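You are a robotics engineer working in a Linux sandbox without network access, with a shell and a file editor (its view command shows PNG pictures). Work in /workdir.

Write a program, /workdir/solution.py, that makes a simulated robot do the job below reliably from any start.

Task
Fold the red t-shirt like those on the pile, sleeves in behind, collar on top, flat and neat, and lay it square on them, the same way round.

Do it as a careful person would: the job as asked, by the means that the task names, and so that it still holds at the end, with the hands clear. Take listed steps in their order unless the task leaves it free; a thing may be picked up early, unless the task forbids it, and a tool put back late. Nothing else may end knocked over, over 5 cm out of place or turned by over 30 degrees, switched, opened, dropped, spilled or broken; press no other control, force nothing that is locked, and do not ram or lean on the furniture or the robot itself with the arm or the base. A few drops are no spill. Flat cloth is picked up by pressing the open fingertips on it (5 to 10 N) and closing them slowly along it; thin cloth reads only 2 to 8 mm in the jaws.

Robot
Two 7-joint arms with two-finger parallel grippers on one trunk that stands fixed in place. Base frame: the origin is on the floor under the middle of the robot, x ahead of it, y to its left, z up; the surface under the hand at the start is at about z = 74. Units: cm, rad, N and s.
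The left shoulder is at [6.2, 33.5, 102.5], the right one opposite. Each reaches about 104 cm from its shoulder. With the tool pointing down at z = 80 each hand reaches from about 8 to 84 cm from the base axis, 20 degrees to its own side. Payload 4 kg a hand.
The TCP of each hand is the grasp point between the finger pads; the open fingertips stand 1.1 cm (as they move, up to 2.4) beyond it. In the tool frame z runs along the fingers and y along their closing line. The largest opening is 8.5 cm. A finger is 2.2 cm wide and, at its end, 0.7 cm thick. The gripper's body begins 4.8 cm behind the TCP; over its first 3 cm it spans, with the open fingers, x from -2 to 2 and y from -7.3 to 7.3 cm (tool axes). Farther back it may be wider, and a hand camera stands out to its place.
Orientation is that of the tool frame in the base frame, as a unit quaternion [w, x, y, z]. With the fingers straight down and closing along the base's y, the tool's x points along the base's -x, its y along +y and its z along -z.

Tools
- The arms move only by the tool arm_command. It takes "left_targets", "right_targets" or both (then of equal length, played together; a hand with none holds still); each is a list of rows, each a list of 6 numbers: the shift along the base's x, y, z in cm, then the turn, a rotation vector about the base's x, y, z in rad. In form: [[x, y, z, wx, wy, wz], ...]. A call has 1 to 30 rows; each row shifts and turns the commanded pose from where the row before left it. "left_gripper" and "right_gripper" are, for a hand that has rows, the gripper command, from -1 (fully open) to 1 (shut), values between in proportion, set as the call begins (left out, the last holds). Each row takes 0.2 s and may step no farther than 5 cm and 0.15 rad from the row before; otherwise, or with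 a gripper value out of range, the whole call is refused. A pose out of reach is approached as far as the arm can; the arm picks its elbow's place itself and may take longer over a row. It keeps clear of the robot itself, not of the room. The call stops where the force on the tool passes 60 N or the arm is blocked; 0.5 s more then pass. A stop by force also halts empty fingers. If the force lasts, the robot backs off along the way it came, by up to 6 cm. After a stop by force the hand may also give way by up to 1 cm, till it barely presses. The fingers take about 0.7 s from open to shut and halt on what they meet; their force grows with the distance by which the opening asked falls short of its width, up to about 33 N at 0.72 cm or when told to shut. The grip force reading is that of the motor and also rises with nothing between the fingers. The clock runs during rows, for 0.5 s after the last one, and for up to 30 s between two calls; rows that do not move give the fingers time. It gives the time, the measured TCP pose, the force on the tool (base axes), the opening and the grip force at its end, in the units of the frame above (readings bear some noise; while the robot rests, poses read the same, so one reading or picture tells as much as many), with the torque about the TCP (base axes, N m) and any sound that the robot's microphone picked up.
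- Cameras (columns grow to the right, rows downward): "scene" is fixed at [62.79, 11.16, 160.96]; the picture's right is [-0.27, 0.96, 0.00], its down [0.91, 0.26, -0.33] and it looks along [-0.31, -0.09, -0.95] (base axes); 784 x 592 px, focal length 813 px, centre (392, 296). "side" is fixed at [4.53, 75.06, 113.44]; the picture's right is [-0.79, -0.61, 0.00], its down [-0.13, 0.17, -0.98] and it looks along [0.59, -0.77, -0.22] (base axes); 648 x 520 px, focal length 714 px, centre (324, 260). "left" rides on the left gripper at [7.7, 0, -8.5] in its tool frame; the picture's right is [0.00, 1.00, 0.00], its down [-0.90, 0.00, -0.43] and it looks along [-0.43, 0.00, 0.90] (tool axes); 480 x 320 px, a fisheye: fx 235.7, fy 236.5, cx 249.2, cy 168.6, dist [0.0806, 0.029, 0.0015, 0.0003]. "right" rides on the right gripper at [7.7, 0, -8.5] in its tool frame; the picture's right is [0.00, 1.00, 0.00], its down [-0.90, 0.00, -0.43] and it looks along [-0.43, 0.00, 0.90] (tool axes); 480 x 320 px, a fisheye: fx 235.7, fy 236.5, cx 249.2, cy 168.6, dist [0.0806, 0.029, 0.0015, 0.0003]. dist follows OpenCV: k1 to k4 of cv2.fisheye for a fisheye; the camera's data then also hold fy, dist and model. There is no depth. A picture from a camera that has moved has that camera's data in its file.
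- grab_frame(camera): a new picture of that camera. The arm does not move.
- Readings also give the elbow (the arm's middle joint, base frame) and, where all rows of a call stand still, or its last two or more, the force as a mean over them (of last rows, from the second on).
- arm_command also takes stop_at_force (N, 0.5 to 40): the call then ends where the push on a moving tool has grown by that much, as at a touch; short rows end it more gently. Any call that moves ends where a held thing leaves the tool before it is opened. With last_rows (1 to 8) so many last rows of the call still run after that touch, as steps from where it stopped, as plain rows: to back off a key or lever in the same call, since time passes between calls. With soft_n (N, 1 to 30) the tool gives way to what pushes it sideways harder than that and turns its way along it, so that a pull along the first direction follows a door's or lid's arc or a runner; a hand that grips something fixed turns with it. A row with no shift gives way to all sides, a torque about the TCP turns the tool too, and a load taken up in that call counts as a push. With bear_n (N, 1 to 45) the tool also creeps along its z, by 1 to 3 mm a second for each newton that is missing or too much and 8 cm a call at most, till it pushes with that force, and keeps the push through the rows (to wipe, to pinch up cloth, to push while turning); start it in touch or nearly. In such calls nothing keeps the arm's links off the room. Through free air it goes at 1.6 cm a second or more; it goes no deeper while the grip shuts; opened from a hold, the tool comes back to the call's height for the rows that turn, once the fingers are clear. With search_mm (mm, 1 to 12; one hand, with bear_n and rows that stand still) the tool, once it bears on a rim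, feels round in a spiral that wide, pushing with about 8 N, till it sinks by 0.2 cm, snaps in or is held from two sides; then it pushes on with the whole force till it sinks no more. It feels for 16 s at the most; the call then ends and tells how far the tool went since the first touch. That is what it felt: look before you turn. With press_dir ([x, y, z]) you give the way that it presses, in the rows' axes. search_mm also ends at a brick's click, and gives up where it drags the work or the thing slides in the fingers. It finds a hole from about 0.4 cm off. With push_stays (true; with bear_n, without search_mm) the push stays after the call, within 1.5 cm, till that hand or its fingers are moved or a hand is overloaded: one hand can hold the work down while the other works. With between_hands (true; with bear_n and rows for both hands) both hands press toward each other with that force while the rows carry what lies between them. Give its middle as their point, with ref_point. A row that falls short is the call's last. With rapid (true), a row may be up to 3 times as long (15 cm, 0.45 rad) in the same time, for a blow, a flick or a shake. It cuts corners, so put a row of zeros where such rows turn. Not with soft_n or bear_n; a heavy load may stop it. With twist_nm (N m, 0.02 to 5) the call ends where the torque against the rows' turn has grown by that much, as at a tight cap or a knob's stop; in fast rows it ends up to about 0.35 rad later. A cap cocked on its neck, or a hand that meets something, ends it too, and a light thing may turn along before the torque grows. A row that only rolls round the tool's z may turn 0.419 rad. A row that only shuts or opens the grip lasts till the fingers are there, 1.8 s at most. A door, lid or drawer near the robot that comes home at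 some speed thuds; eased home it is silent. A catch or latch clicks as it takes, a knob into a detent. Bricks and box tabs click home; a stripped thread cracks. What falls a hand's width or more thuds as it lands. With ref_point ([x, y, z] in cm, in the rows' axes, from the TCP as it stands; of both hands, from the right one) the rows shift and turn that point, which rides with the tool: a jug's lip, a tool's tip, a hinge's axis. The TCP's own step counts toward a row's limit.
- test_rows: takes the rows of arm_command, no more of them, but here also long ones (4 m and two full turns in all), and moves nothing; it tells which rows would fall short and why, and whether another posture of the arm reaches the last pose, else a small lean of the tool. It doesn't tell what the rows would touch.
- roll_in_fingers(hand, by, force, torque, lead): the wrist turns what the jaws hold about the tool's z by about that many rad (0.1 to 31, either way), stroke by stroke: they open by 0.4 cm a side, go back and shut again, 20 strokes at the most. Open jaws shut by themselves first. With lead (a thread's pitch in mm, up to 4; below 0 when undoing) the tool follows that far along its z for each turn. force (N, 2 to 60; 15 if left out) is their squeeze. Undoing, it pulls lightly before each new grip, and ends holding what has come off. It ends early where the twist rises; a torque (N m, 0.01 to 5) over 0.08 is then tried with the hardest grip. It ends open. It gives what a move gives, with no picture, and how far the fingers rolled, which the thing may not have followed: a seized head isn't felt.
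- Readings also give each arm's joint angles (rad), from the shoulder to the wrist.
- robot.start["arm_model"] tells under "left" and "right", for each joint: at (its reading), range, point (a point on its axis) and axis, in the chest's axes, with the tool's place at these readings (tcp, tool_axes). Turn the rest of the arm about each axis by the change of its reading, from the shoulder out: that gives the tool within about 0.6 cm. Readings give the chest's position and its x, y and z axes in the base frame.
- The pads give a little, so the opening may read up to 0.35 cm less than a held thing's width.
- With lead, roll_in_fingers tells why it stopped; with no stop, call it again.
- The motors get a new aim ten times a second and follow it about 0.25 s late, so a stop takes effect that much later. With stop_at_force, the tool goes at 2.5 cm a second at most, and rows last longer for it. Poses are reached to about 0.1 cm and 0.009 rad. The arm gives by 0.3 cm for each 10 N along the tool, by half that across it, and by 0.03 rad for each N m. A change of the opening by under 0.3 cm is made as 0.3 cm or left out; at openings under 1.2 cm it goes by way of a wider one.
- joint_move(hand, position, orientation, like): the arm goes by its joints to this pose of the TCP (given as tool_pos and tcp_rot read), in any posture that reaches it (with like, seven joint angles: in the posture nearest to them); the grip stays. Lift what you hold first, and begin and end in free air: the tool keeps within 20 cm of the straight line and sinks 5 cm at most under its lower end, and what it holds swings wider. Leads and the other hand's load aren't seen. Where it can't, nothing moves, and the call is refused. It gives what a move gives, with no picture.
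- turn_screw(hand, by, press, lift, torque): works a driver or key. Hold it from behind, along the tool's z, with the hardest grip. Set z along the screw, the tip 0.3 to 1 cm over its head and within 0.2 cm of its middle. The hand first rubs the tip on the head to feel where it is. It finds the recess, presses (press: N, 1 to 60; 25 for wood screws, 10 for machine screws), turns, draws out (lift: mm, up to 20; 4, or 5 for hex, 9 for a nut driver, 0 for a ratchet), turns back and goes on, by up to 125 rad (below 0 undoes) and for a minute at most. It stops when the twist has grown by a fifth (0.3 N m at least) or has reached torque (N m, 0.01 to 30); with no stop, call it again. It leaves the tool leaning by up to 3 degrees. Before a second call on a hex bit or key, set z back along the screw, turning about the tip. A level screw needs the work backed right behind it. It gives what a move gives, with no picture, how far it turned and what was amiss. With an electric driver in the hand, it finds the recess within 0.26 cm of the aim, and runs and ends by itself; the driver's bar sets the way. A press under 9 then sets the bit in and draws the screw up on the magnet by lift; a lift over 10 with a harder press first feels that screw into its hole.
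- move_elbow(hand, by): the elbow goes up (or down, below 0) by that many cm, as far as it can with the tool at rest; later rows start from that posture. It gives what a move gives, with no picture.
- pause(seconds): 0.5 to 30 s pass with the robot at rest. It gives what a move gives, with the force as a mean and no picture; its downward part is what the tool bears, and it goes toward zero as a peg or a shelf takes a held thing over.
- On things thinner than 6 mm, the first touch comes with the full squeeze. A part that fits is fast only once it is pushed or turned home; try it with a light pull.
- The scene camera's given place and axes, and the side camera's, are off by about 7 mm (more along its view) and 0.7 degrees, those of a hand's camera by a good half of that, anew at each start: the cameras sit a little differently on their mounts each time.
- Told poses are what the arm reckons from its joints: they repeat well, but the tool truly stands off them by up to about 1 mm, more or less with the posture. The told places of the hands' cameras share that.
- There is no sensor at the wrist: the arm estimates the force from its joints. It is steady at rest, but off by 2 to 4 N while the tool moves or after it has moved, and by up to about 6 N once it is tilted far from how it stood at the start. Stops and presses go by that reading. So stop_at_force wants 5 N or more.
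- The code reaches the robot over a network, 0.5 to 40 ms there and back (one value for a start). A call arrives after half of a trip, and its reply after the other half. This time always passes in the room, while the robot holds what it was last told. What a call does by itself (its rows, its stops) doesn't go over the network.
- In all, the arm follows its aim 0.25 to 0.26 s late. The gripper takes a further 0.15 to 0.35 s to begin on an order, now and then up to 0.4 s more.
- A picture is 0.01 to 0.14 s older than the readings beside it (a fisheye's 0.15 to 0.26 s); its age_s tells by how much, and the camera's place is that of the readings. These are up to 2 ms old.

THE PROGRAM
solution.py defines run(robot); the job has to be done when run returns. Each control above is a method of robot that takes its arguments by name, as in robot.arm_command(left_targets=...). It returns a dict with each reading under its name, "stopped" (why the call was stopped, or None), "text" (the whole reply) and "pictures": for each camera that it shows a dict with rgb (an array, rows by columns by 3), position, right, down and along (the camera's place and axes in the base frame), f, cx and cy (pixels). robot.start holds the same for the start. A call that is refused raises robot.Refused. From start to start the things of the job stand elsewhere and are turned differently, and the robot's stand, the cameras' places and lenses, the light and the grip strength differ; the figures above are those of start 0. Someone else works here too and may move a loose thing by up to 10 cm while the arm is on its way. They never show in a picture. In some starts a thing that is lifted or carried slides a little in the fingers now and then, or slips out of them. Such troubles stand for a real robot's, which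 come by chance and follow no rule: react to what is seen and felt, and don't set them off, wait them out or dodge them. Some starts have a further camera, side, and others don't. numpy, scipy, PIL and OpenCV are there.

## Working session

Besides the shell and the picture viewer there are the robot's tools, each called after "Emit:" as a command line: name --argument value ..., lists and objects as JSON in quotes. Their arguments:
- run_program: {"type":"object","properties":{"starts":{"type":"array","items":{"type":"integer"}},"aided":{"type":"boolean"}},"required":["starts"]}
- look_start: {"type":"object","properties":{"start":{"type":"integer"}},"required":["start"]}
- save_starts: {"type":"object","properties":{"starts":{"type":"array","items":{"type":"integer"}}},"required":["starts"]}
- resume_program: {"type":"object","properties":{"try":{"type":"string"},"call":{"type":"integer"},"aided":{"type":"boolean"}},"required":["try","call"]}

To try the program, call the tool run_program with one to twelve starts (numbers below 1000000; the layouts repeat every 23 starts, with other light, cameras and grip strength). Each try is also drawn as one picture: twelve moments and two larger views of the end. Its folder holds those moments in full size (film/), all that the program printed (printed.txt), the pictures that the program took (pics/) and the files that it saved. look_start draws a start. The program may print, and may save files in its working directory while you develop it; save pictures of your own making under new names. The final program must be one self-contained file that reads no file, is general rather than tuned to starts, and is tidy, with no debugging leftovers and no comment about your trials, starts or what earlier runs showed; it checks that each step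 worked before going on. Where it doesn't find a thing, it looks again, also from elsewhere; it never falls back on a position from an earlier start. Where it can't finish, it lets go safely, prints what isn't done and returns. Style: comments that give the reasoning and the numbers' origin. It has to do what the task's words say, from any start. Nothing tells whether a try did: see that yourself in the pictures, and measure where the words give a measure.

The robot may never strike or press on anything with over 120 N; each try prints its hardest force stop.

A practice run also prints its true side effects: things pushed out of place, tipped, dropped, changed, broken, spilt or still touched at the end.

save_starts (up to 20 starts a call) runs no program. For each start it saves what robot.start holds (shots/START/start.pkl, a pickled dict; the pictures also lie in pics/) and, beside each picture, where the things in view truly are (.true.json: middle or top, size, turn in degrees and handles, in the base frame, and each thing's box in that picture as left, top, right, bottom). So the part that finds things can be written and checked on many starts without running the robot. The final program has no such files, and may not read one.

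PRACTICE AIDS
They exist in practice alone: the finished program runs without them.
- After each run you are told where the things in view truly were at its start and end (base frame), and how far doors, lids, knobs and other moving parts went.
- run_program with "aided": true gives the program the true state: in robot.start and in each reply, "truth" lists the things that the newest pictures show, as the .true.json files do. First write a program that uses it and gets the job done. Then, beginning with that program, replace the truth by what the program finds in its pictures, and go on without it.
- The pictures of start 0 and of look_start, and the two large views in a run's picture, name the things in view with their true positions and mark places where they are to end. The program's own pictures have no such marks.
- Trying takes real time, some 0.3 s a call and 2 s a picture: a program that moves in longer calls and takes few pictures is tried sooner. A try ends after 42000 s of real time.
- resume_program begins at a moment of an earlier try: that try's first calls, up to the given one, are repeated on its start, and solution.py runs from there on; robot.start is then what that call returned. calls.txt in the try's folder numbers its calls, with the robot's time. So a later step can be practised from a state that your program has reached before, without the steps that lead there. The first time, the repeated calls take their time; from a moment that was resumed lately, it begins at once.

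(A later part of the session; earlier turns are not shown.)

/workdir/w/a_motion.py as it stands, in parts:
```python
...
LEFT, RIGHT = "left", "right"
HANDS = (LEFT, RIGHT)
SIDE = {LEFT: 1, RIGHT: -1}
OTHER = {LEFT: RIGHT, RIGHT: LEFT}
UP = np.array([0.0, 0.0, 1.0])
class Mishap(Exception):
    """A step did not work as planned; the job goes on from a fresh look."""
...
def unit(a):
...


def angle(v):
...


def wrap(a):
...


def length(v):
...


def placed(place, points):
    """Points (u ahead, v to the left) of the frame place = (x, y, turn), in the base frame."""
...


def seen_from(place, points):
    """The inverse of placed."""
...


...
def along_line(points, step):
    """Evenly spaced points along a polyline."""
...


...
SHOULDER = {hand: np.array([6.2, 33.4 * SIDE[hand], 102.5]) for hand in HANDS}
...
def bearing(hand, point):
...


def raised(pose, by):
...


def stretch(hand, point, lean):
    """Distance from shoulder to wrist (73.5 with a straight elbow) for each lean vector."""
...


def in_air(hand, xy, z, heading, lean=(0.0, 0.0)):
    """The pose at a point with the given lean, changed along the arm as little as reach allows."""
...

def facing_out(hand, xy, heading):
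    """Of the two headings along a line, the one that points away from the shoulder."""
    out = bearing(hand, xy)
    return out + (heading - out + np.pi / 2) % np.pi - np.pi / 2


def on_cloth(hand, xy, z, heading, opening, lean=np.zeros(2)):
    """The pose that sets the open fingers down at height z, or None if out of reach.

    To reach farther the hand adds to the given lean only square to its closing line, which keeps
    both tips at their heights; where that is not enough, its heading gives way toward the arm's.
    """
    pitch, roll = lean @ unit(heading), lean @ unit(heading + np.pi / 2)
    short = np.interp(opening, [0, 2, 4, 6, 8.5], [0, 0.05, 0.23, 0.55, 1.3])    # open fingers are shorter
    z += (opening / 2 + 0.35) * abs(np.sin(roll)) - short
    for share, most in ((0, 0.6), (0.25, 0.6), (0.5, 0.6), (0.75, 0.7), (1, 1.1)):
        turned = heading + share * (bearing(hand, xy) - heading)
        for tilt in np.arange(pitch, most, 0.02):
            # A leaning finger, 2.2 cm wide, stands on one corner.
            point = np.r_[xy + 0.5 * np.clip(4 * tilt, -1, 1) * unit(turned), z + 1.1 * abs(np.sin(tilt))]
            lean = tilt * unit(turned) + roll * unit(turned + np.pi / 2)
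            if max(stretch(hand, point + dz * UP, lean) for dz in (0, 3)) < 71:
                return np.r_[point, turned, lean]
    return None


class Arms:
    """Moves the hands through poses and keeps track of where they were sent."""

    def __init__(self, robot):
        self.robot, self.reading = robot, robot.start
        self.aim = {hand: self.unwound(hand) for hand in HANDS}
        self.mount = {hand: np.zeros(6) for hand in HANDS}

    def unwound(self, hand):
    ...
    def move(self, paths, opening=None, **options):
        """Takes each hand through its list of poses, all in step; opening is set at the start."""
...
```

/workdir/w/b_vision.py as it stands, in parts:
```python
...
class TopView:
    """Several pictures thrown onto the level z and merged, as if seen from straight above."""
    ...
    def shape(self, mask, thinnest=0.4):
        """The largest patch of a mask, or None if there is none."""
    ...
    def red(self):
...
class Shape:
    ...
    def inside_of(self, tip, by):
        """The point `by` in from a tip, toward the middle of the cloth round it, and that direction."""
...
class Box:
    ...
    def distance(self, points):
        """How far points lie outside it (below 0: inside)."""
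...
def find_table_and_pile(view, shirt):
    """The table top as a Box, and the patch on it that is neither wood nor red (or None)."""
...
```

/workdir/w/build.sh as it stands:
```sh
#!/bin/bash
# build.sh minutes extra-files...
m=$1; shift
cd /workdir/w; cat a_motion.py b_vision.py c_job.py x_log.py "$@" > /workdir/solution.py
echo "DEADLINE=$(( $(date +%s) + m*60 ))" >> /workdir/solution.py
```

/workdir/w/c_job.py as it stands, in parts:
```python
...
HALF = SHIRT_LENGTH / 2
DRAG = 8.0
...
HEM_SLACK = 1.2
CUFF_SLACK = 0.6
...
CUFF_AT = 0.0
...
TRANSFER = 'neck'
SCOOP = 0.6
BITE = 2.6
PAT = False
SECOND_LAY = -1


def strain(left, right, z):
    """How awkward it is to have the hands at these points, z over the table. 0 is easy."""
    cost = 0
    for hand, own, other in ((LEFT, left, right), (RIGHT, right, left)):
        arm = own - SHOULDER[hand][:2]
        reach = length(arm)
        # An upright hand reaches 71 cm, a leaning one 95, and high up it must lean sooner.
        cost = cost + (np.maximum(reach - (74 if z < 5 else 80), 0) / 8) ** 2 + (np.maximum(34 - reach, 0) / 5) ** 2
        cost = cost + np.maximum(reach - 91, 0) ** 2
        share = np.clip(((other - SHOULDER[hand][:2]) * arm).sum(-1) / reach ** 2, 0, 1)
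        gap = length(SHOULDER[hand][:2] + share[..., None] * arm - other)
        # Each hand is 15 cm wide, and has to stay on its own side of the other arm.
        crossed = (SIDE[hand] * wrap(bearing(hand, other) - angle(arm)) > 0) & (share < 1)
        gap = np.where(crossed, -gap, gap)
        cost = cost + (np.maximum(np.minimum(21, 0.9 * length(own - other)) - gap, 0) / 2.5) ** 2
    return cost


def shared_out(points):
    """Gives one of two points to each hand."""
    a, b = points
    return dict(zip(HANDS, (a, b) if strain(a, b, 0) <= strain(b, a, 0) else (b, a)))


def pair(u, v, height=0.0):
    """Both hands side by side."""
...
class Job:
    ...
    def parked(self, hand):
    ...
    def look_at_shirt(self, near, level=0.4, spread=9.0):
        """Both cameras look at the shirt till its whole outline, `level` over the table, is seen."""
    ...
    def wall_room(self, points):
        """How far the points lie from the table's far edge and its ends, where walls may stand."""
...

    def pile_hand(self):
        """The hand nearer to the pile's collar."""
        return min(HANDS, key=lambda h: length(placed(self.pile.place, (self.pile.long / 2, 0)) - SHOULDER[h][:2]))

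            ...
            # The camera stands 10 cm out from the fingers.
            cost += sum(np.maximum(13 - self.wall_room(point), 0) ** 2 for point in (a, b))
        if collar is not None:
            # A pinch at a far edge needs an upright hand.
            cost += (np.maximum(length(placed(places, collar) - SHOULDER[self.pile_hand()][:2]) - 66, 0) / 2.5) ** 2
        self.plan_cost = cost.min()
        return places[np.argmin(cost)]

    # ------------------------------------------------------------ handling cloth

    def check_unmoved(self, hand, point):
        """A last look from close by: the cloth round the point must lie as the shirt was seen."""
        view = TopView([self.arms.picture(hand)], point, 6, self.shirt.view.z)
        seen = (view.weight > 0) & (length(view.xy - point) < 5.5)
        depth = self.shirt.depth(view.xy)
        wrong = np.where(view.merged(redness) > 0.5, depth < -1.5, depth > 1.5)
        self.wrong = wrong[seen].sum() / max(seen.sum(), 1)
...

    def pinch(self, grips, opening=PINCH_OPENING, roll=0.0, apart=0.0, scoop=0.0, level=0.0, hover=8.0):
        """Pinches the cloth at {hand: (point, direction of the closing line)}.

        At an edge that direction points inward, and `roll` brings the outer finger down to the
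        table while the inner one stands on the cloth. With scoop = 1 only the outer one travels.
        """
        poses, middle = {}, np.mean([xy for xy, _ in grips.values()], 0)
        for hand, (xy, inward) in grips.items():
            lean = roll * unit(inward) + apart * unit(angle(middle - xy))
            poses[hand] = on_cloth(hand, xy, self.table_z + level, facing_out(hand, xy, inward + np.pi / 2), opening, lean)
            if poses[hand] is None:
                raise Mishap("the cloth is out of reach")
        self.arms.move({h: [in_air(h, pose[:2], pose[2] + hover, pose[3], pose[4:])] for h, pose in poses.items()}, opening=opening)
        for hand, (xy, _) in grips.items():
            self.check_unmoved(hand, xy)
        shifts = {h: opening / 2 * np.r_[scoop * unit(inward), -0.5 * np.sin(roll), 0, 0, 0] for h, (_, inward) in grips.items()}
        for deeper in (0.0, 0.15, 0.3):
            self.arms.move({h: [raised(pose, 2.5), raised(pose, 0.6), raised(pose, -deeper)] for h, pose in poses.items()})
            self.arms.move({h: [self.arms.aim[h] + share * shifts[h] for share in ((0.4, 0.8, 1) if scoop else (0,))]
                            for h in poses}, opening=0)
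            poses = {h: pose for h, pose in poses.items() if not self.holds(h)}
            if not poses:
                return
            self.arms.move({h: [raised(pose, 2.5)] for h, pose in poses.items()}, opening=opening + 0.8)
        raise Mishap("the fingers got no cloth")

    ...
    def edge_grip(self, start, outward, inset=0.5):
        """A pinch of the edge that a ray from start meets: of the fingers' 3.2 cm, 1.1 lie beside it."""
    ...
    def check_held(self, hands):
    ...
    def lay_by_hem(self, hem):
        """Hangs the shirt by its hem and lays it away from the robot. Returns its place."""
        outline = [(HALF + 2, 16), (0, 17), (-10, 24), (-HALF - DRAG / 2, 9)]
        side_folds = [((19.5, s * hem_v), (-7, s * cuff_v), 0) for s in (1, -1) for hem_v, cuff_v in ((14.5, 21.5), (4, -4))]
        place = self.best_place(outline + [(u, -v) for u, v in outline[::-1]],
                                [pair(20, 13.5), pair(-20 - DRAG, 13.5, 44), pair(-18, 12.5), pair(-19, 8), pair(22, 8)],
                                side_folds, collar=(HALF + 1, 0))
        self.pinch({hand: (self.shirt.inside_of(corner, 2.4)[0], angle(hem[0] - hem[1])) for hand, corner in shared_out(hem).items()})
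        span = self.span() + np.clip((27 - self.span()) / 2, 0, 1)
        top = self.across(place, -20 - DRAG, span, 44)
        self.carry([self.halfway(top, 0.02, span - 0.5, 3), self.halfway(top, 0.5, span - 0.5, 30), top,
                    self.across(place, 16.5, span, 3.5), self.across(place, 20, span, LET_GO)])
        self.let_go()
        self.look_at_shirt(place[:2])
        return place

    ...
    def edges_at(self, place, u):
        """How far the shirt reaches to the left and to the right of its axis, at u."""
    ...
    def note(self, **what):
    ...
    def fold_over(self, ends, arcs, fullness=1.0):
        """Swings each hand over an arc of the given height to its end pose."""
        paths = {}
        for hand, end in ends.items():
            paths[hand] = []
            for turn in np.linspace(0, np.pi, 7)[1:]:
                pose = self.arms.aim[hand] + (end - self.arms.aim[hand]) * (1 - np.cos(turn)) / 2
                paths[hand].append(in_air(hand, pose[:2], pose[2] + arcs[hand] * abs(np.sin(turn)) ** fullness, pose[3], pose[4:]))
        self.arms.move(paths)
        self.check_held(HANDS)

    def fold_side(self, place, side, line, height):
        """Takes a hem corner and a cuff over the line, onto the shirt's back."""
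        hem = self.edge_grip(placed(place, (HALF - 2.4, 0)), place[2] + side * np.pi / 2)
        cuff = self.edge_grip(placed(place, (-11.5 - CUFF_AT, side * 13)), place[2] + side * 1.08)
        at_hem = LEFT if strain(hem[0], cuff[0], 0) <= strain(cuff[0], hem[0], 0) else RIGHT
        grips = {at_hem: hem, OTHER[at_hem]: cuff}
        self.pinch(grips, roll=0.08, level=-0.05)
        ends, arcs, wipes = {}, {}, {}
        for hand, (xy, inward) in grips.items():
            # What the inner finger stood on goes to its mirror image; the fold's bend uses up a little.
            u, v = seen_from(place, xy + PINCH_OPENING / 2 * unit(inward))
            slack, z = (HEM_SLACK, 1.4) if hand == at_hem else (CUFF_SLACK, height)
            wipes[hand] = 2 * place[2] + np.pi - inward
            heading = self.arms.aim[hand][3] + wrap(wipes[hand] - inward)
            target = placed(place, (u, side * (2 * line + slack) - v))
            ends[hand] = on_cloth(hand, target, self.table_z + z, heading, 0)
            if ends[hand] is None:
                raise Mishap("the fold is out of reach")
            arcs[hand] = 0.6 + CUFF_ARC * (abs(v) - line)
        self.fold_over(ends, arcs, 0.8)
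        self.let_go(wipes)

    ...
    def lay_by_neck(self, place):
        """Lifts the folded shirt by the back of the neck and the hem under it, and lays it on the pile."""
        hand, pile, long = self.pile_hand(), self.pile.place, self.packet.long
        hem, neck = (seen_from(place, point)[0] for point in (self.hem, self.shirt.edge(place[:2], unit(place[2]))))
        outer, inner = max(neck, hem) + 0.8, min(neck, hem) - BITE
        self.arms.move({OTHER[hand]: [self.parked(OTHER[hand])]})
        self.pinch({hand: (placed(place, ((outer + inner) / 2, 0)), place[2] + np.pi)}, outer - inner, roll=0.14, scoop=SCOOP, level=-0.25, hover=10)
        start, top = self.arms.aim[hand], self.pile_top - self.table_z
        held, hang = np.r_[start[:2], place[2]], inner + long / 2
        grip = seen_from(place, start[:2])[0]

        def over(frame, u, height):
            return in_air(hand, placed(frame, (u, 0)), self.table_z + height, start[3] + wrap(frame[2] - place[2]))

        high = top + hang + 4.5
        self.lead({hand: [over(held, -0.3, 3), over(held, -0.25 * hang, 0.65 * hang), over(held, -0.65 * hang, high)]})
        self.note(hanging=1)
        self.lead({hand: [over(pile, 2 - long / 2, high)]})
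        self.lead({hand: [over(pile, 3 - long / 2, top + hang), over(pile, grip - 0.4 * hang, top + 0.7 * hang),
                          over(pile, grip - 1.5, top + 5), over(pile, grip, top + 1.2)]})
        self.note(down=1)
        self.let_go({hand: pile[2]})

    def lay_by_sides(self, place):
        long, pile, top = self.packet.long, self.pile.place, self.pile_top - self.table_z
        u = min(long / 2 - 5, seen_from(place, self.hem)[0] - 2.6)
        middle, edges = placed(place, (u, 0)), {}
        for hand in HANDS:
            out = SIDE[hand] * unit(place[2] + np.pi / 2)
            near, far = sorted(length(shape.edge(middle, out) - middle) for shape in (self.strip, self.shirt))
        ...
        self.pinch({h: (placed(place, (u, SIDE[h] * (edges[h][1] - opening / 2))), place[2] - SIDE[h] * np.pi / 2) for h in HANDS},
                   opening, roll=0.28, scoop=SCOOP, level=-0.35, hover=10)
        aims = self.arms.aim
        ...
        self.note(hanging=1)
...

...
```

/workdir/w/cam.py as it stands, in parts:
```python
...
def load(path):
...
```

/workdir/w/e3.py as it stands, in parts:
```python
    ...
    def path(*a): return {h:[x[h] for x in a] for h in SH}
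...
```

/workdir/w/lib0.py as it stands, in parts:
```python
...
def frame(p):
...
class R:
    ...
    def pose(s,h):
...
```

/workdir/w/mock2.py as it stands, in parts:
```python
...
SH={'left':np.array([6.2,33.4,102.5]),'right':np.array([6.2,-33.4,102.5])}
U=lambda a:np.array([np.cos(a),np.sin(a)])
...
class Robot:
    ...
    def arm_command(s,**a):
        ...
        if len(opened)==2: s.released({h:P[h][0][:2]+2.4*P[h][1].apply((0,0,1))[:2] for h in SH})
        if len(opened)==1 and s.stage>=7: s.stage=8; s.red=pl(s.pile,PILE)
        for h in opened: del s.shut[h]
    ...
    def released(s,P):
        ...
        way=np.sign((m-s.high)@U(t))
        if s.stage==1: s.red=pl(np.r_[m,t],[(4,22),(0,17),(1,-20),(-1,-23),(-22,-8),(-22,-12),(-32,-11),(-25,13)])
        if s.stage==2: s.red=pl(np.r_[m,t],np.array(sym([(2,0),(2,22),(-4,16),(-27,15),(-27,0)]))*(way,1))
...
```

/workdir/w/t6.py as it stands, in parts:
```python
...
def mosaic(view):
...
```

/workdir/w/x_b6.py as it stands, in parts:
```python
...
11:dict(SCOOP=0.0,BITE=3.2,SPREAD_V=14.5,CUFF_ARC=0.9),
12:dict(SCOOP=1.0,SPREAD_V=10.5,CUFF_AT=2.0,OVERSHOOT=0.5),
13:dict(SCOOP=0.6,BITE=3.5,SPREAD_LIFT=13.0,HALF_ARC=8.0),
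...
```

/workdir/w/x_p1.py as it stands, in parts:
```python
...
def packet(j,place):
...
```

View /workdir/w/s.png

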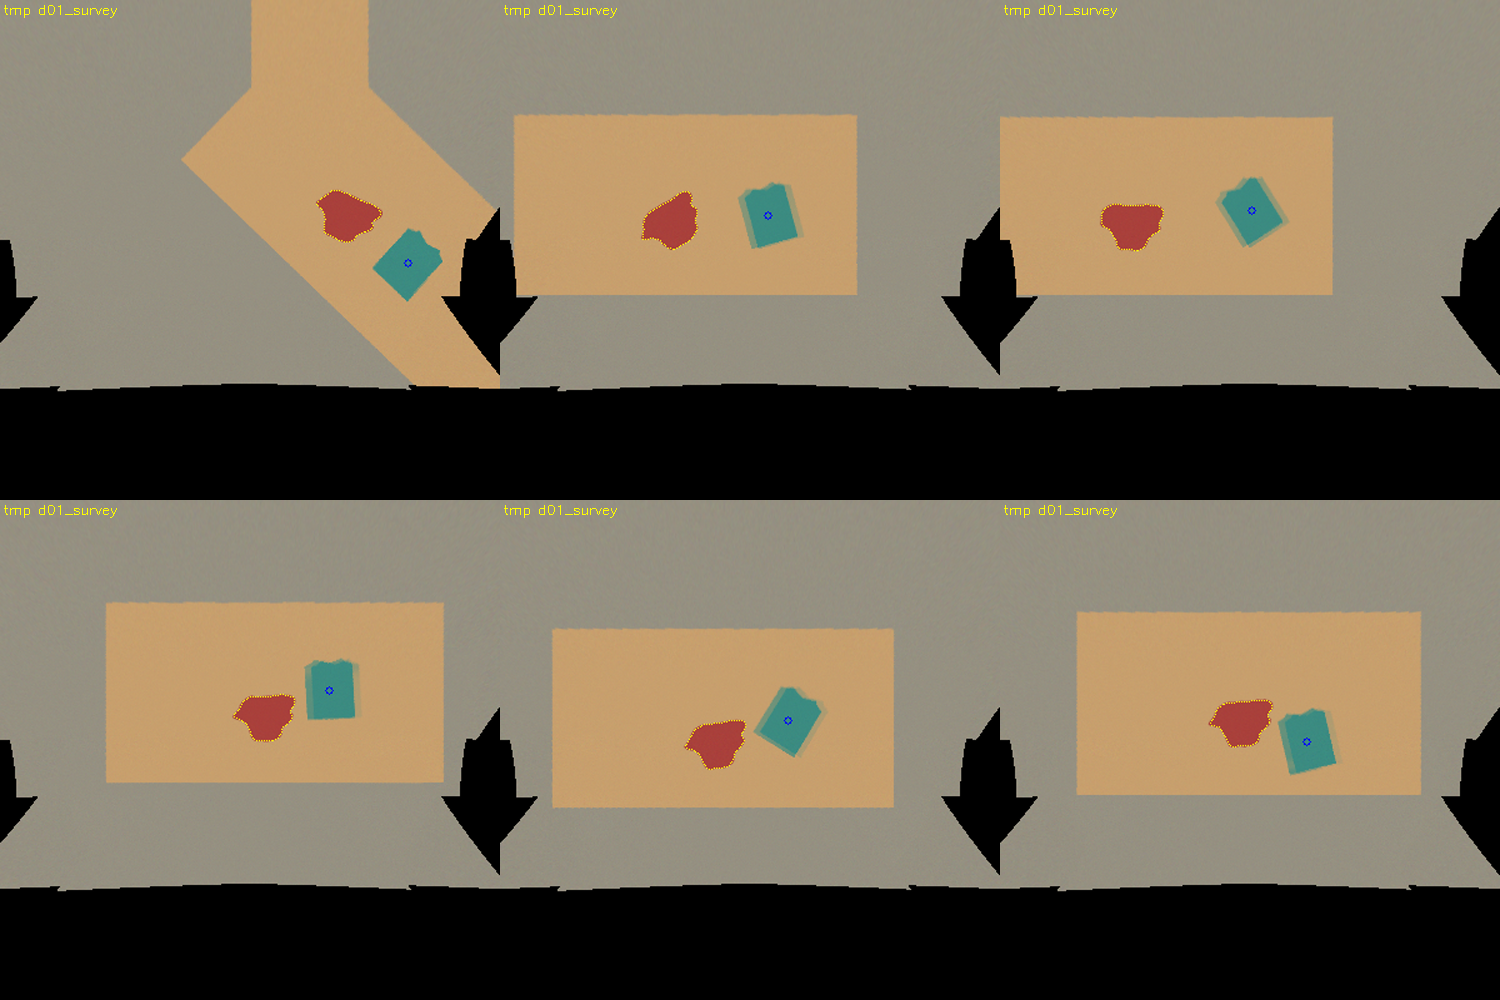

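```bash
cd /workdir; ls runs | tr '\n' ' '; cat w/t6.py; cat w/t7.py; cat w/x_survey.py
```

```text
003_start0 004_start0 004_start21 004_start5 004_start6 005_start0 005_start21 005_start5 005_start6 006_start10 006_start11 006_start15 006_start16 006_start18 006_start2 006_start3 006_start5 006_start6 006_start7 006_start8 006_start9 008_start0 008_start1 008_start10 008_start11 008_start2 008_start3 008_start4 008_start5 008_start6 008_start7 008_start8 008_start9 009_start12 009_start13 009_start14 009_start15 009_start16 009_start17 009_start18 009_start19 009_start20 009_start21 009_start22 010_start10 010_start15 010_start16 010_start17 010_start18 010_start20 010_start21 010_start3 010_start6 010_start7 010_start8 010_start9 011_start0 011_start1 011_start13 011_start14 011_start15 011_start18 011_start19 011_start2 011_start22 011_start3 011_start6 011_start9 012_start10 012_start15 012_start16 012_start17 012_start18 012_start20 012_start21 012_start3 012_start6 012_start7 012_start8 012_start9 013_start16 014_start16 import pickle,sys,time
exec(open('/workdir/w/a_motion.py').read()+open('/workdir/w/b_vision.py').read())
VERBOSE=0
def mosaic(view):
    im=sum(rgb*w[...,None] for rgb,w in view.layers)/(view.weight[...,None]+1e-9); return np.ascontiguousarray(np.uint8(im)[::-1,::-1,::-1])
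def setup(n):
    d=pickle.load(open(f'/workdir/runs/011_start{n}/cal.pkl','rb')); shots=d['shots']
    table=Box(*d['table']); cell=0.25
    xy=lattice(np.arange(28,90,cell),np.arange(-55,55,cell)); pts=np.dstack([xy,np.full(xy.shape[:2],d['z'])])
    r=d['truth']['red']['centre']; t=d['truth']['teal']['centre']
    bare=(table.distance(xy)<-2)&(length(xy-r[:2])>17)&(length(xy-t[:2])>19)
    return d,shots,pts,bare,cell
if __name__=='__main__':
  for n in sys.argv[1:]:
    d,shots,pts,bare,cell=setup(n)
    sets={'all':shots[:4]+shots[6:18],'surv+pile':shots[:4]+shots[6:10],'surv+38':shots[:4]+shots[10:14],'surv+20':shots[:4]+shots[14:18]}
    ref=None
    for k,v in sets.items():
        t=time.time(); e=mount_errors(v,pts,bare,cell); t=time.time()-t
        # ground shift at the middle of the shirt pictures
        out=[]
        for s in shots[18:22]:
            s2=remounted(s,e[s['hand']]); g=lambda s:(np.array(s['position'])+np.array(s['along'])*(74-s['position'][2])/s['along'][2])[:2]
            out.append(g(s2)-g(s))
        out=np.array(out)
        if ref is None: ref=out; print(n,k,'%.1fs'%t,np.round(np.r_[e[LEFT],e[RIGHT]]/np.tile([1,1,1,.01745,.01745,.01745],2),2).tolist(),'shift',out[:2].round(2).tolist())
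        else: print('   ',k,'%.1fs'%t,'diff',length(out-ref).round(2))
import sys; sys.path.insert(0,'/workdir/w')
from t6 import *
import os
ims=[]
for n in [1,3,15,6,18,9,13,19,2,22,0,14]:
    d,shots,pts,bare,cell=setup(n)
    f=f'/workdir/runs/011_start{n}/mount.pkl'
    if not os.path.exists(f): pickle.dump(mount_errors(shots[:4]+shots[10:14],pts,bare,cell),open(f,'wb'))
    e=pickle.load(open(f,'rb')); t=d['truth']['teal']; true=np.r_[t['centre'][:2],np.radians(t['yaw']+90)]
    ss=[remounted(s,e[s['hand']]) for s in shots[6:10]]
    view=TopView(ss,true[:2],16,d['top']-1,0.1); mid=length(view.xy-true[:2])<4
    tint=np.median(np.vstack([chroma(rgb)[mid&(w>0)] for rgb,w in view.layers]),0)
    sh=view.shape(view.merged(lambda rgb:np.clip(1.5-length(chroma(rgb)-tint)/0.28,0,1))>0.5,0.6); p=Folded(sh)
    own=seen_from(true,sh.outline)
    print(n,'err',seen_from(true,p.place[:2]).round(2),np.degrees(wrap(p.place[2]-true[2])).round(1),'size',round(p.long,1),round(p.wide,1),'sure',round(p.sure,2),own.min(0).round(1),own.max(0).round(1))
    P=placed(true,lattice(np.arange(15,-15,-.1),np.arange(15,-15,-.1))); im=view.at(mosaic(view)[::-1,::-1],P).copy()
    for q in own: cv2.circle(im,(int((15-q[1])*10),int((15-q[0])*10)),0,(0,255,255))
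    cv2.rectangle(im,(150-94,150-114),(150+94,150+114),(255,0,255)); ims.append(im)
cv2.imwrite('/tmp/s.png',np.vstack([np.hstack(ims[i:i+4]) for i in (0,4,8)]))
def main(robot):
    job=Job(robot); job.get_bearings(); job.look_at_shirt(job.shirt.middle)
    tip=job.outermost_tip(); p,a=job.shirt.inside_of(tip,2.2); DRAW('tip',job.shirt.view,job.shirt,[tip,p])
    LOG('tip',tip,p,a,'to s2',length(p-_truth['red']['own_corners'][3][:2]),'left reaches',on_cloth(LEFT,p,74,a,3))
    import pickle; pickle.dump(dict(hull=job.table.outline,pile=job.pile.place,heap=job.shirt.outline,truth=_truth),open('scene.pkl','wb'))
```

```bash
cd /workdir; cat w/x_cal.py | head -12; cat > w/t9.py <<'E'
import sys,glob,json; sys.path.insert(0,'/workdir/w')
from t6 import *
from PIL import Image
ims=[]
for n in [13,19,2,22,1,14]:
    d=pickle.load(open(f'/workdir/runs/011_start{n}/cal.pkl','rb')); shots=d['shots'][:6]
    view=TopView(shots,(55,0),100,74,0.5); shirt=view.red(); table,pile=find_table_and_pile(view,shirt)
    print(n,table.place.round(2),table.long,table.wide,pile.middle.round(1))
    im=mosaic(view); N=im.shape[0]
    c=placed(table.place,np.array([(1,1),(1,-1),(-1,-1),(-1,1)])*(table.long/2,table.wide/2))
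    cv2.polylines(im,[np.int32(N-1-(c-view.origin)/view.cell)[:,::-1].copy()],True,(0,255,0)); ims.append(im)
cv2.imwrite('/workdir/w/s.png',cv2.resize(np.vstack([np.hstack(ims[i:i+3]) for i in (0,3)]),None,fx=1.3,fy=1.3))
E
python3 w/t9.py
```

```text
import pickle
def main(robot):
    job=Job(robot); keep=[]; f=Arms.picture
    def g(self,hand):
        s=f(self,hand); s['tag']=tag[0]; keep.append(s); return s
    Arms.picture=g; tag=['survey']
    try:
        job.arms.untangle()
        job.get_bearings()
        for height in (38,20):
            for heading in (1.4,-1.4):
13 [ 53.33 -63.95   0.8 ] 182.5 73.0 [ 48.9 -64. ]
19 [72.4 66.4  0. ] 71.0 199.5 [69.9 -1. ]
2 [ 67.77 -15.39   0.  ] 72.5 136.5 [ 68.8 -51.9]
22 [77.66 -9.76  0.  ] 72.0 135.0 [ 77.8 -32.9]
1 [72.51 25.29  0.  ] 72.5 136.5 [68.2 -8.6]
14 [67.41 10.46  0.  ] 71.5 136.5 [ 66.1 -16.3]
```

View /workdir/w/s.png

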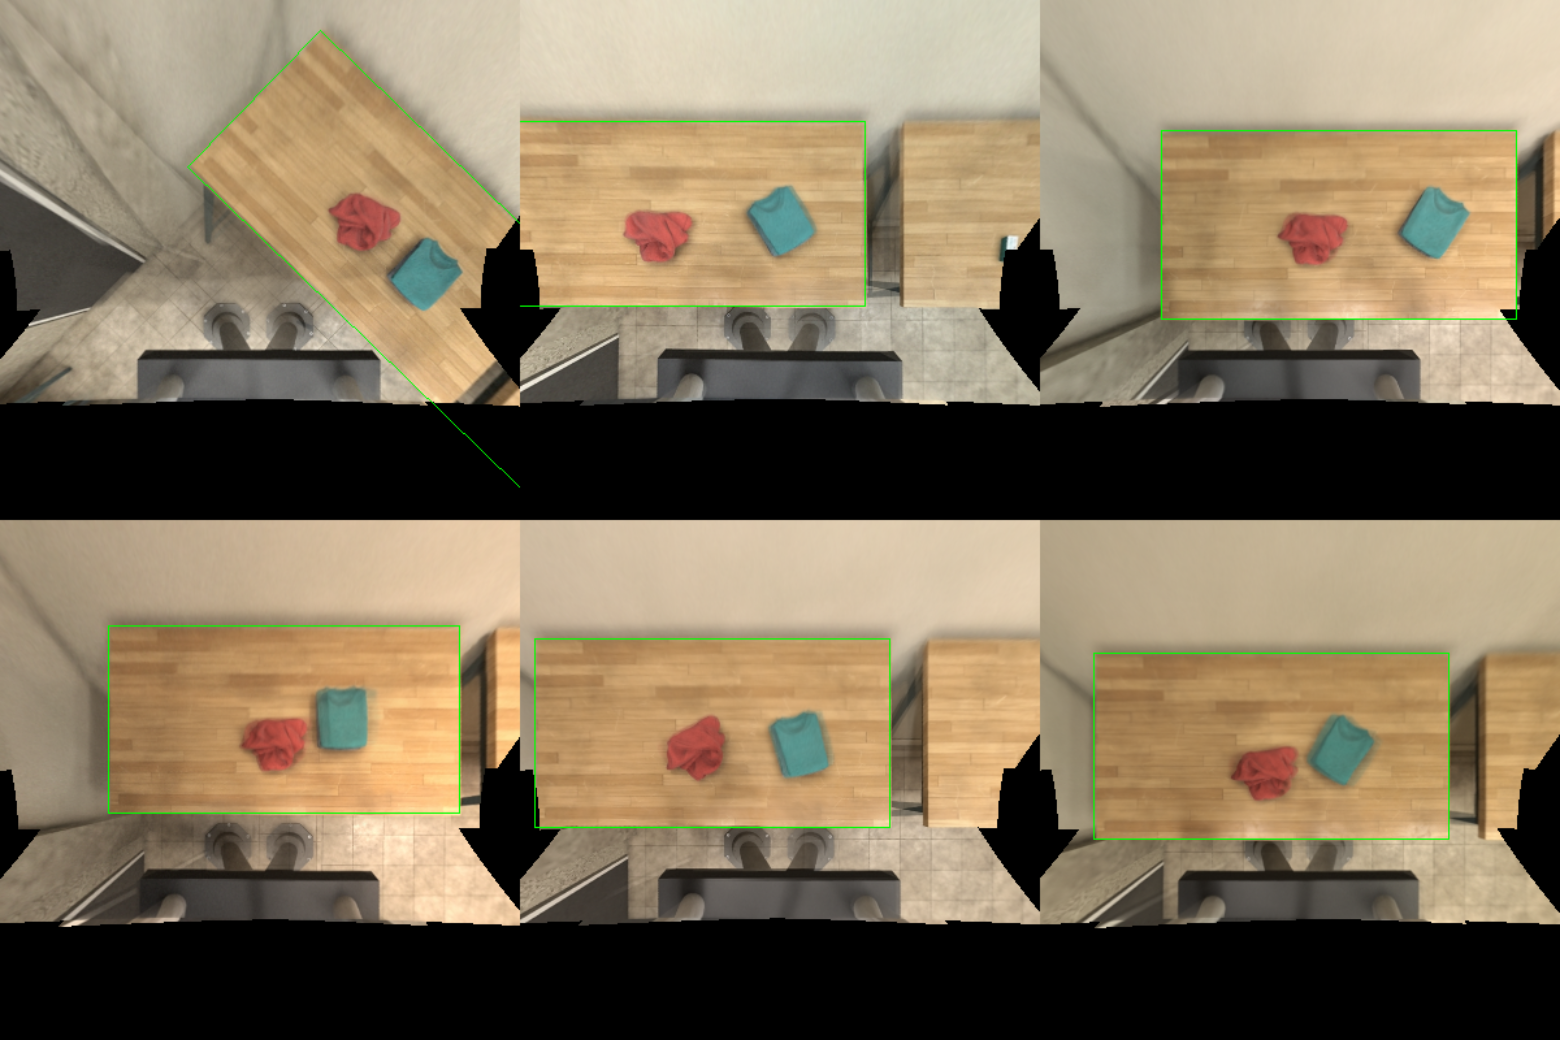

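```bash
cd /workdir/w; python3 - <<'E'
a=open('a_motion.py').read()
a=a.replace('''def facing_out(hand, xy, heading):
    """Of the two headings along a line, the one that points away from the shoulder."""
    out = bearing(hand, xy)
''','''def facing_out(hand, xy, heading, later=0.0):
    """Of the two headings along a line, the one that points away from the shoulder halfway
    through a later turn of the wrist."""
    out = bearing(hand, xy) - later / 2
''')
i=a.index('    for share, most in ((0, 0.6)'); j=a.index('class Arms:')
a=a[:i]+'''    off = heading - bearing(hand, xy)
    way = 1 if abs(off) < np.pi / 2 else -1
    for share, most in ((0, 0.6), (0.25, 0.6), (0.5, 0.6), (0.75, 0.7), (1, 1.1)):
        turned = heading - share * ((off + np.pi / 2) % np.pi - np.pi / 2)
        # Leaning back by over 0.6 rad would bring the camera down on the table.
        for tilt in way * np.arange(way * pitch, most if way > 0 else 0.6, 0.02):
            # A leaning finger, 2.2 cm wide, stands on one corner.
            point = np.r_[xy + 0.5 * np.clip(4 * tilt, -1, 1) * unit(turned), z + 1.1 * abs(np.sin(tilt))]
            lean = tilt * unit(turned) + roll * unit(turned + np.pi / 2)
            if max(stretch(hand, point + dz * UP, lean) for dz in (0, 3)) < 71:
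                return np.r_[point, turned, lean]
    return None


'''+a[j:]
open('a_motion.py','w').write(a)

c=open('c_job.py').read()
i=c.index('def strain('); j=c.index('def shared_out(')
c=c[:i]+'''def overreach(hand, point, z=0):
    """How awkward it is to have the hand at this point, z over the table. 0 is easy."""
    reach = length(point - SHOULDER[hand][:2])
    # An upright hand reaches 71 cm, a leaning one 95, and high up it must lean sooner.
    return ((np.maximum(reach - (74 if z < 5 else 80), 0) / 8) ** 2 + np.maximum(reach - 91, 0) ** 2
            + (np.maximum(34 - reach, 0) / 5) ** 2)


def askew(hand, point, inward):
    """How awkward a pinch of an edge is: the hand may lean only along the edge, which gains 16 cm."""
    arm = point - SHOULDER[hand][:2]
    along, across = ((arm * unit(inward + turn)).sum(-1) for turn in (0, np.pi / 2))
    return (np.maximum(np.hypot(along - 3.5, np.maximum(np.abs(across) - 16, 0)) - 69, 0) / 2.5) ** 2


def strain(left, right, z):
    """How awkward it is to have both hands at these points."""
    cost = 0
    for hand, own, other in ((LEFT, left, right), (RIGHT, right, left)):
        arm = own - SHOULDER[hand][:2]
        share = np.clip(((other - SHOULDER[hand][:2]) * arm).sum(-1) / length(arm) ** 2, 0, 1)
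        gap = length(SHOULDER[hand][:2] + share[..., None] * arm - other)
        # Each hand is 15 cm wide, and has to stay on its own side of the other arm.
        crossed = (SIDE[hand] * wrap(bearing(hand, other) - angle(arm)) > 0) & (share < 1)
        gap = np.where(crossed, -gap, gap)
        cost = cost + overreach(hand, own, z) + (np.maximum(np.minimum(21, 0.9 * length(own - other)) - gap, 0) / 2.5) ** 2
    return cost


CUFF_TURN = 0.48        # the sleeves point this far down from square


def side_fold_costs(places, side):
    """How awkward a side fold is for each choice of (hand at the cuff, hand at the hem)."""
    inward = places[..., 2] - side * np.pi / 2
    cuff, hem = ([placed(places, (u, side * v)) for v in vs] for u, vs in ((-7, (21.5, -3)), (19, (14.5, 5))))
    costs = {}
    for a in HANDS:
        for b in HANDS:
            cost = askew(a, cuff[0], inward - side * CUFF_TURN) + askew(b, hem[0], inward)
            for p, q in zip(cuff, hem):
                if a == b:
                    cost = cost + overreach(a, p) + overreach(b, q) + SINGLE_COST / 2
                else:
                    cost = cost + (strain(p, q, 0) if a == LEFT else strain(q, p, 0))
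            costs[a, b] = cost
    return costs


'''+c[j:]
c=c.replace("PAT = False","PAT = False\nSINGLE_COST = 8.0\nSINGLE = False")

i=c.index('    def pile_hand('); j=c.index('    # ------------------------------------------------------------ handling cloth')
c=c[:i]+'''    def neck_costs(self, places):
        """How awkward it is for each hand to take the folded shirt by the neck, and to lay it on the pile."""
        goal = placed(self.pile.place, (8, 0))
        return {h: 2 * askew(h, placed(places, (0, 0)), places[..., 2] + np.pi) + 2 * overreach(h, goal) for h in HANDS}

    def folding_cost(self, places):
        """How awkward the steps after the hem's lay are."""
        cost = sum(np.min(list(side_fold_costs(places, side).values()), 0) for side in (1, -1))
        for hand in HANDS:
            cost += sum(askew(hand, placed(places, (-19, SIDE[hand] * v)), places[:, 2]) for v in (7.5, 12.5))
            if TRANSFER == 'sides':
                cost += askew(hand, placed(places, (18, SIDE[hand] * 8)), places[:, 2] - SIDE[hand] * np.pi / 2)
        if TRANSFER == 'neck':
            cost += np.min(list(self.neck_costs(np.c_[placed(places, (HALF, 0)), places[:, 2]]).values()), 0)
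        return cost

    def best_place(self, cloth, grips, further=None):
        """Where to lay the shirt so that the outline `cloth` stays on bare table and the hands can
        be at all the grips (left point, right point, height)."""
        places = np.stack(np.meshgrid(np.arange(34, 86, 2.0), np.arange(-60, 61, 2.0), np.arange(-1.4, 1.41, 0.1)), -1).reshape(-1, 3)
        cost = 0.3 * np.abs(places[:, 2]) + (further(places) if further else 0)
        outline = along_line(cloth + cloth[:1], 7)
        for point in np.vstack([outline, outline[::3] / 2, [(0, 0)]]):
            spot = placed(places, point)
            room = np.minimum(-self.table.distance(spot), self.pile.distance(spot) - 1)
            cost += (np.maximum(5 - room, 0) / 2.5) ** 2 + 3 * np.maximum(1 - room, 0) ** 2
        for left, right, z in grips:
            a, b = placed(places, left), placed(places, right)
            # The camera stands 10 cm out from the fingers.
            cost += strain(a, b, z) + sum(np.maximum(13 - self.wall_room(point), 0) ** 2 for point in (a, b))
        self.plan_cost = cost.min()
        return places[np.argmin(cost)]

'''+c[j:]
i=c.index('        side_folds = [('); j=c.index('        self.pinch({hand: (self.shirt.inside_of(corner')
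c=c[:i]+'''        place = self.best_place(outline + [(u, -v) for u, v in outline[::-1]],
                                [pair(20, 13.5), pair(-20 - DRAG, 13.5, 44), pair(-18, 12.5), pair(-19, 8), pair(23, 8)], self.folding_cost)
'''+c[j:]
c=c.replace("level=0.0, hover=8.0):","level=0.0, hover=8.0, later=0.0):").replace("facing_out(hand, xy, inward + np.pi / 2), opening, lean)","facing_out(hand, xy, inward + np.pi / 2, later), opening, lean)")
c=c.replace('''        self.arms.move(paths)
        self.check_held(HANDS)

    def fold_side(''','''        self.arms.move(paths)
        self.check_held(paths)

    def fold_side(''')
i=c.index('    def fold_side('); j=c.index('        self.pinch(grips, roll=0.08')
c=c[:i]+'''    def fold_side(self, place, side, line, height):
        """Takes a cuff and a hem corner over the line, onto the shirt's back: both at once if both
        hands reach there, else the cuff first."""
        costs = side_fold_costs(place, side)
        at_cuff, at_hem = min(costs, key=lambda k: costs[k] + 100 * (SINGLE and k[0] != k[1]))
        cuff = self.edge_grip(placed(place, (-11.5 - CUFF_AT, side * 13)), place[2] + side * (np.pi / 2 - CUFF_TURN))
        parts = {at_cuff: (cuff, CUFF_SLACK, height)}
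        if at_hem == at_cuff:
            self.arms.move({OTHER[at_cuff]: [self.parked(OTHER[at_cuff])]})
            self.turn_in(place, side, line, parts)
            self.look_at_shirt(place[:2], level=0.5)
            self.note(half_side=1, edges=[self.edges_at(place, u) for u in (19, 10, 0, -10, -17)])
            self.arms.move({OTHER[at_hem]: [self.parked(OTHER[at_hem])]})
        parts[at_hem] = self.edge_grip(placed(place, (HALF - 2.4, 0)), place[2] + side * np.pi / 2), HEM_SLACK, 1.4
        self.turn_in(place, side, line, parts)

    def turn_in(self, place, side, line, parts):
        grips = {hand: part[0] for hand, part in parts.items()}
'''+c[j:]
c=c.replace("for hand, (xy, inward) in grips.items():\n            # What the inner","for hand, ((xy, inward), slack, z) in parts.items():\n            # What the inner")
c=c.replace("            slack, z = (HEM_SLACK, 1.4) if hand == at_hem else (CUFF_SLACK, height)\n","")
c=c.replace('''            ends[hand] = on_cloth(hand, target, self.table_z + z, heading, 0)
            if ends[hand] is None:
                raise Mishap("the fold is out of reach")
''','''            end = in_air(hand, target, self.table_z + z, heading)
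            ends[hand] = raised(end, 1.3 * np.sin(length(end[4:])))
''')
c=c.replace('''        hand, pile, long = self.pile_hand(), self.pile.place, self.packet.long
''','''        pile, long, costs = self.pile.place, self.packet.long, self.neck_costs(np.r_[self.hem, place[2]])
        hand = min(costs, key=costs.get)
        later = wrap(pile[2] - place[2]) - bearing(hand, pile) + bearing(hand, place)
''')
c=c.replace("scoop=SCOOP, level=-0.25, hover=10)","scoop=SCOOP, level=-0.25, hover=10, later=0.5 * later)")
c=c.replace("opening, roll=0.28, scoop=SCOOP, level=-0.35, hover=10)","opening, roll=0.28, scoop=SCOOP, level=-0.35, hover=10, later=0.7 * wrap(pile[2] - place[2]))")
c=c.replace('''            return in_air(hand, placed(frame, (u, 0)), self.table_z + height, start[3] + wrap(frame[2] - place[2]))
''','''            # The hand keeps its lean across the shirt, which would else hang askew.
            heading = start[3] + wrap(frame[2] - place[2])
            return in_air(hand, placed(frame, (u, aside)), self.table_z + height, heading, start[4:] @ unit(start[3]) * unit(heading))
''')
c=c.replace('''        held, hang = np.r_[start[:2], place[2]], inner + long / 2
        grip = seen_from(place, start[:2])[0]
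''','''        grip, aside = seen_from(place, start[:2])
        held, hang = np.r_[placed(place, (grip, 0)), place[2]], inner + long / 2
''')
open('c_job.py','w').write(c)
m=open('mock2.py').read()
m=m.replace("(-32,-11),(-25,13)","(-32,-8),(-25,9)")
m=m.replace("        if len(opened)==1 and s.stage>=7","""        if len(opened)==1 and s.stage in (4,5):
            q=s.shut[opened[0]]-s.pose[:2]
            if q@U(s.pose[2])>5: s.released({h:P[h][0][:2] for h in SH})
        elif len(opened)==1 and s.stage>=7""")
open('mock2.py','w').write(m)
E
python3 - <<'E'
s=open('/workdir/w/x_b6.py').read()
s=s.replace("5:dict(","5:dict(SINGLE=True,").replace("12:dict(","12:dict(SINGLE=True,")
open('/workdir/w/x_b6.py','w').write(s)
E
cd ..; w/build.sh 200 x_var.py x_b6.py; (timeout 550 python3 w/mock2.py 0 1 4 5 2 11 & timeout 550 python3 w/mock2.py 12 13 22 14 19 3; wait); for k in 0 1 4 5 2 11 12 13 22 14 19 3; do echo $k $(grep '^pinch' /tmp/mock/$k/log.txt | awk '{print substr($2,1,1) ((NF>25)?"2":"")}'); done
```

```text
0 st 8 aw 73 stretch=70.82@4 -near=-27.96@3 j6=1.84@0 -low=-5.99@7 -gap=-13.84@6 j7=1.74@2 outside=-12.27@4 [58.0,18.0,-0.1]cost0.03 [56.0,18.0,0.0]cost0.0 [56.0,18.0,-0.5]cost11.75
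12 st 8 aw 75 stretch=70.95@0 -near=-29.42@0 j6=1.93@2 -low=-5.55@7 -gap=-13.0@6 j7=2.13@5 outside=-13.12@0 [60.0,-10.0,0.0]cost0.0 [58.0,-12.0,0.0]cost0.0 [54.0,-8.0,-1.0]cost10.81
mishap the hem did not come free
13 st 1 aw 20 stretch=70.38@0 -near=-29.01@0 j6=1.91@0 -low=-6.33@0 -gap=-25.94@0 j7=1.67@0 outside=18.34@0 [70.0,-32.0,0.6]cost4.48
1 st 8 aw 75 stretch=71.75@7 -near=-29.42@0 j6=1.84@2 -low=-5.92@6 -gap=-8.24@5 j7=1.68@0 outside=-4.26@0 [60.0,32.0,0.0]cost1.35 [60.0,26.0,0.0]cost0.67 [64.0,26.0,-0.4]cost32.59
22 st 8 aw 73 stretch=71.83@7 -near=-29.21@0 j6=1.94@2 -low=-4.32@7 -gap=-13.49@6 j7=2.12@8 outside=-15.81@4 [64.0,6.0,0.1]cost0.39 [66.0,4.0,0.0]cost0.04 [68.0,12.0,-0.7]cost42.32
4 st 8 aw 75 stretch=70.93@1 -near=-29.21@0 j6=1.87@2 -low=-5.78@7 -gap=-13.66@6 j7=1.71@2 outside=-19.54@4 [60.0,16.0,0.0]cost0.05 [60.0,14.0,0.0]cost0.0 [64.0,16.0,-0.6]cost19.44
14 st 8 aw 71 stretch=70.9@2 -near=-28.73@0 j6=1.85@2 -low=-6.46@7 -gap=-13.62@6 j7=1.81@2 outside=-8.05@1 [58.0,26.0,-0.1]cost0.08 [56.0,22.0,0.0]cost0.01 [60.0,22.0,-0.6]cost23.7
5 st 8 aw 76 stretch=70.94@0 -near=-29.21@0 j6=1.85@2 -low=-6.01@7 -gap=-13.44@6 j7=1.81@2 outside=-13.44@4 [60.0,12.0,0.0]cost0.0 [58.0,16.0,0.0]cost0.0 [56.0,12.0,-0.6]cost10.89
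19 st 8 aw 76 stretch=70.99@4 -near=-29.42@0 j6=1.95@2 -low=-5.65@0 outside=0.09@0 -gap=-15.5@6 j7=2.65@7 [60.0,38.0,0.1]cost4.01 [60.0,34.0,0.0]cost2.64 [64.0,36.0,-0.5]cost70.83
2 st 8 aw 74 stretch=70.93@7 -near=-29.21@0 j6=1.86@2 -low=-6.68@7 -gap=-12.98@6 j7=2.02@1 outside=-14.08@0 [60.0,-8.0,0.0]cost0.0 [58.0,-10.0,0.0]cost0.0 [60.0,12.0,-0.6]cost14.62
3 st 8 aw 72 stretch=70.92@1 -near=-29.21@0 j6=1.85@2 -low=-7.14@7 -gap=-13.06@6 j7=1.92@8 outside=-13.56@4 [60.0,6.0,0.0]cost0.0 [58.0,10.0,0.0]cost0.0 [56.0,12.0,-0.6]cost11.3
11 st 8 aw 72 stretch=70.95@1 -near=-29.21@0 j6=1.87@2 -low=-7.16@7 -gap=-13.35@6 j7=1.81@2 outside=-12.72@4 [60.0,8.0,0.0]cost0.0 [56.0,4.0,0.0]cost0.0 [56.0,12.0,-0.6]cost10.93
0 l r l2 l2 l2 l l l2 l2 l2
1 l r l2 l2 l2 l l l2 l2 l2
4 l r l2 l2 l2 l l l2 l2 l2
5 l r l2 l2 l2 l l l l l2 l2
2 l r l2 l2 l2 l l l2 l2 r
11 l r l2 l2 l2 l l l2 l2 r
12 l r l2 l2 l2 r r r r l2 r
13 r l
22 l r l2 l2 l2 l l l2 l2 r
14 l r l2 l2 l2 l l l2 l2 r
19 l r l2 l2 l2 l l l l l2 l
3 l r l2 l2 l2 l l l2 l2 r
```

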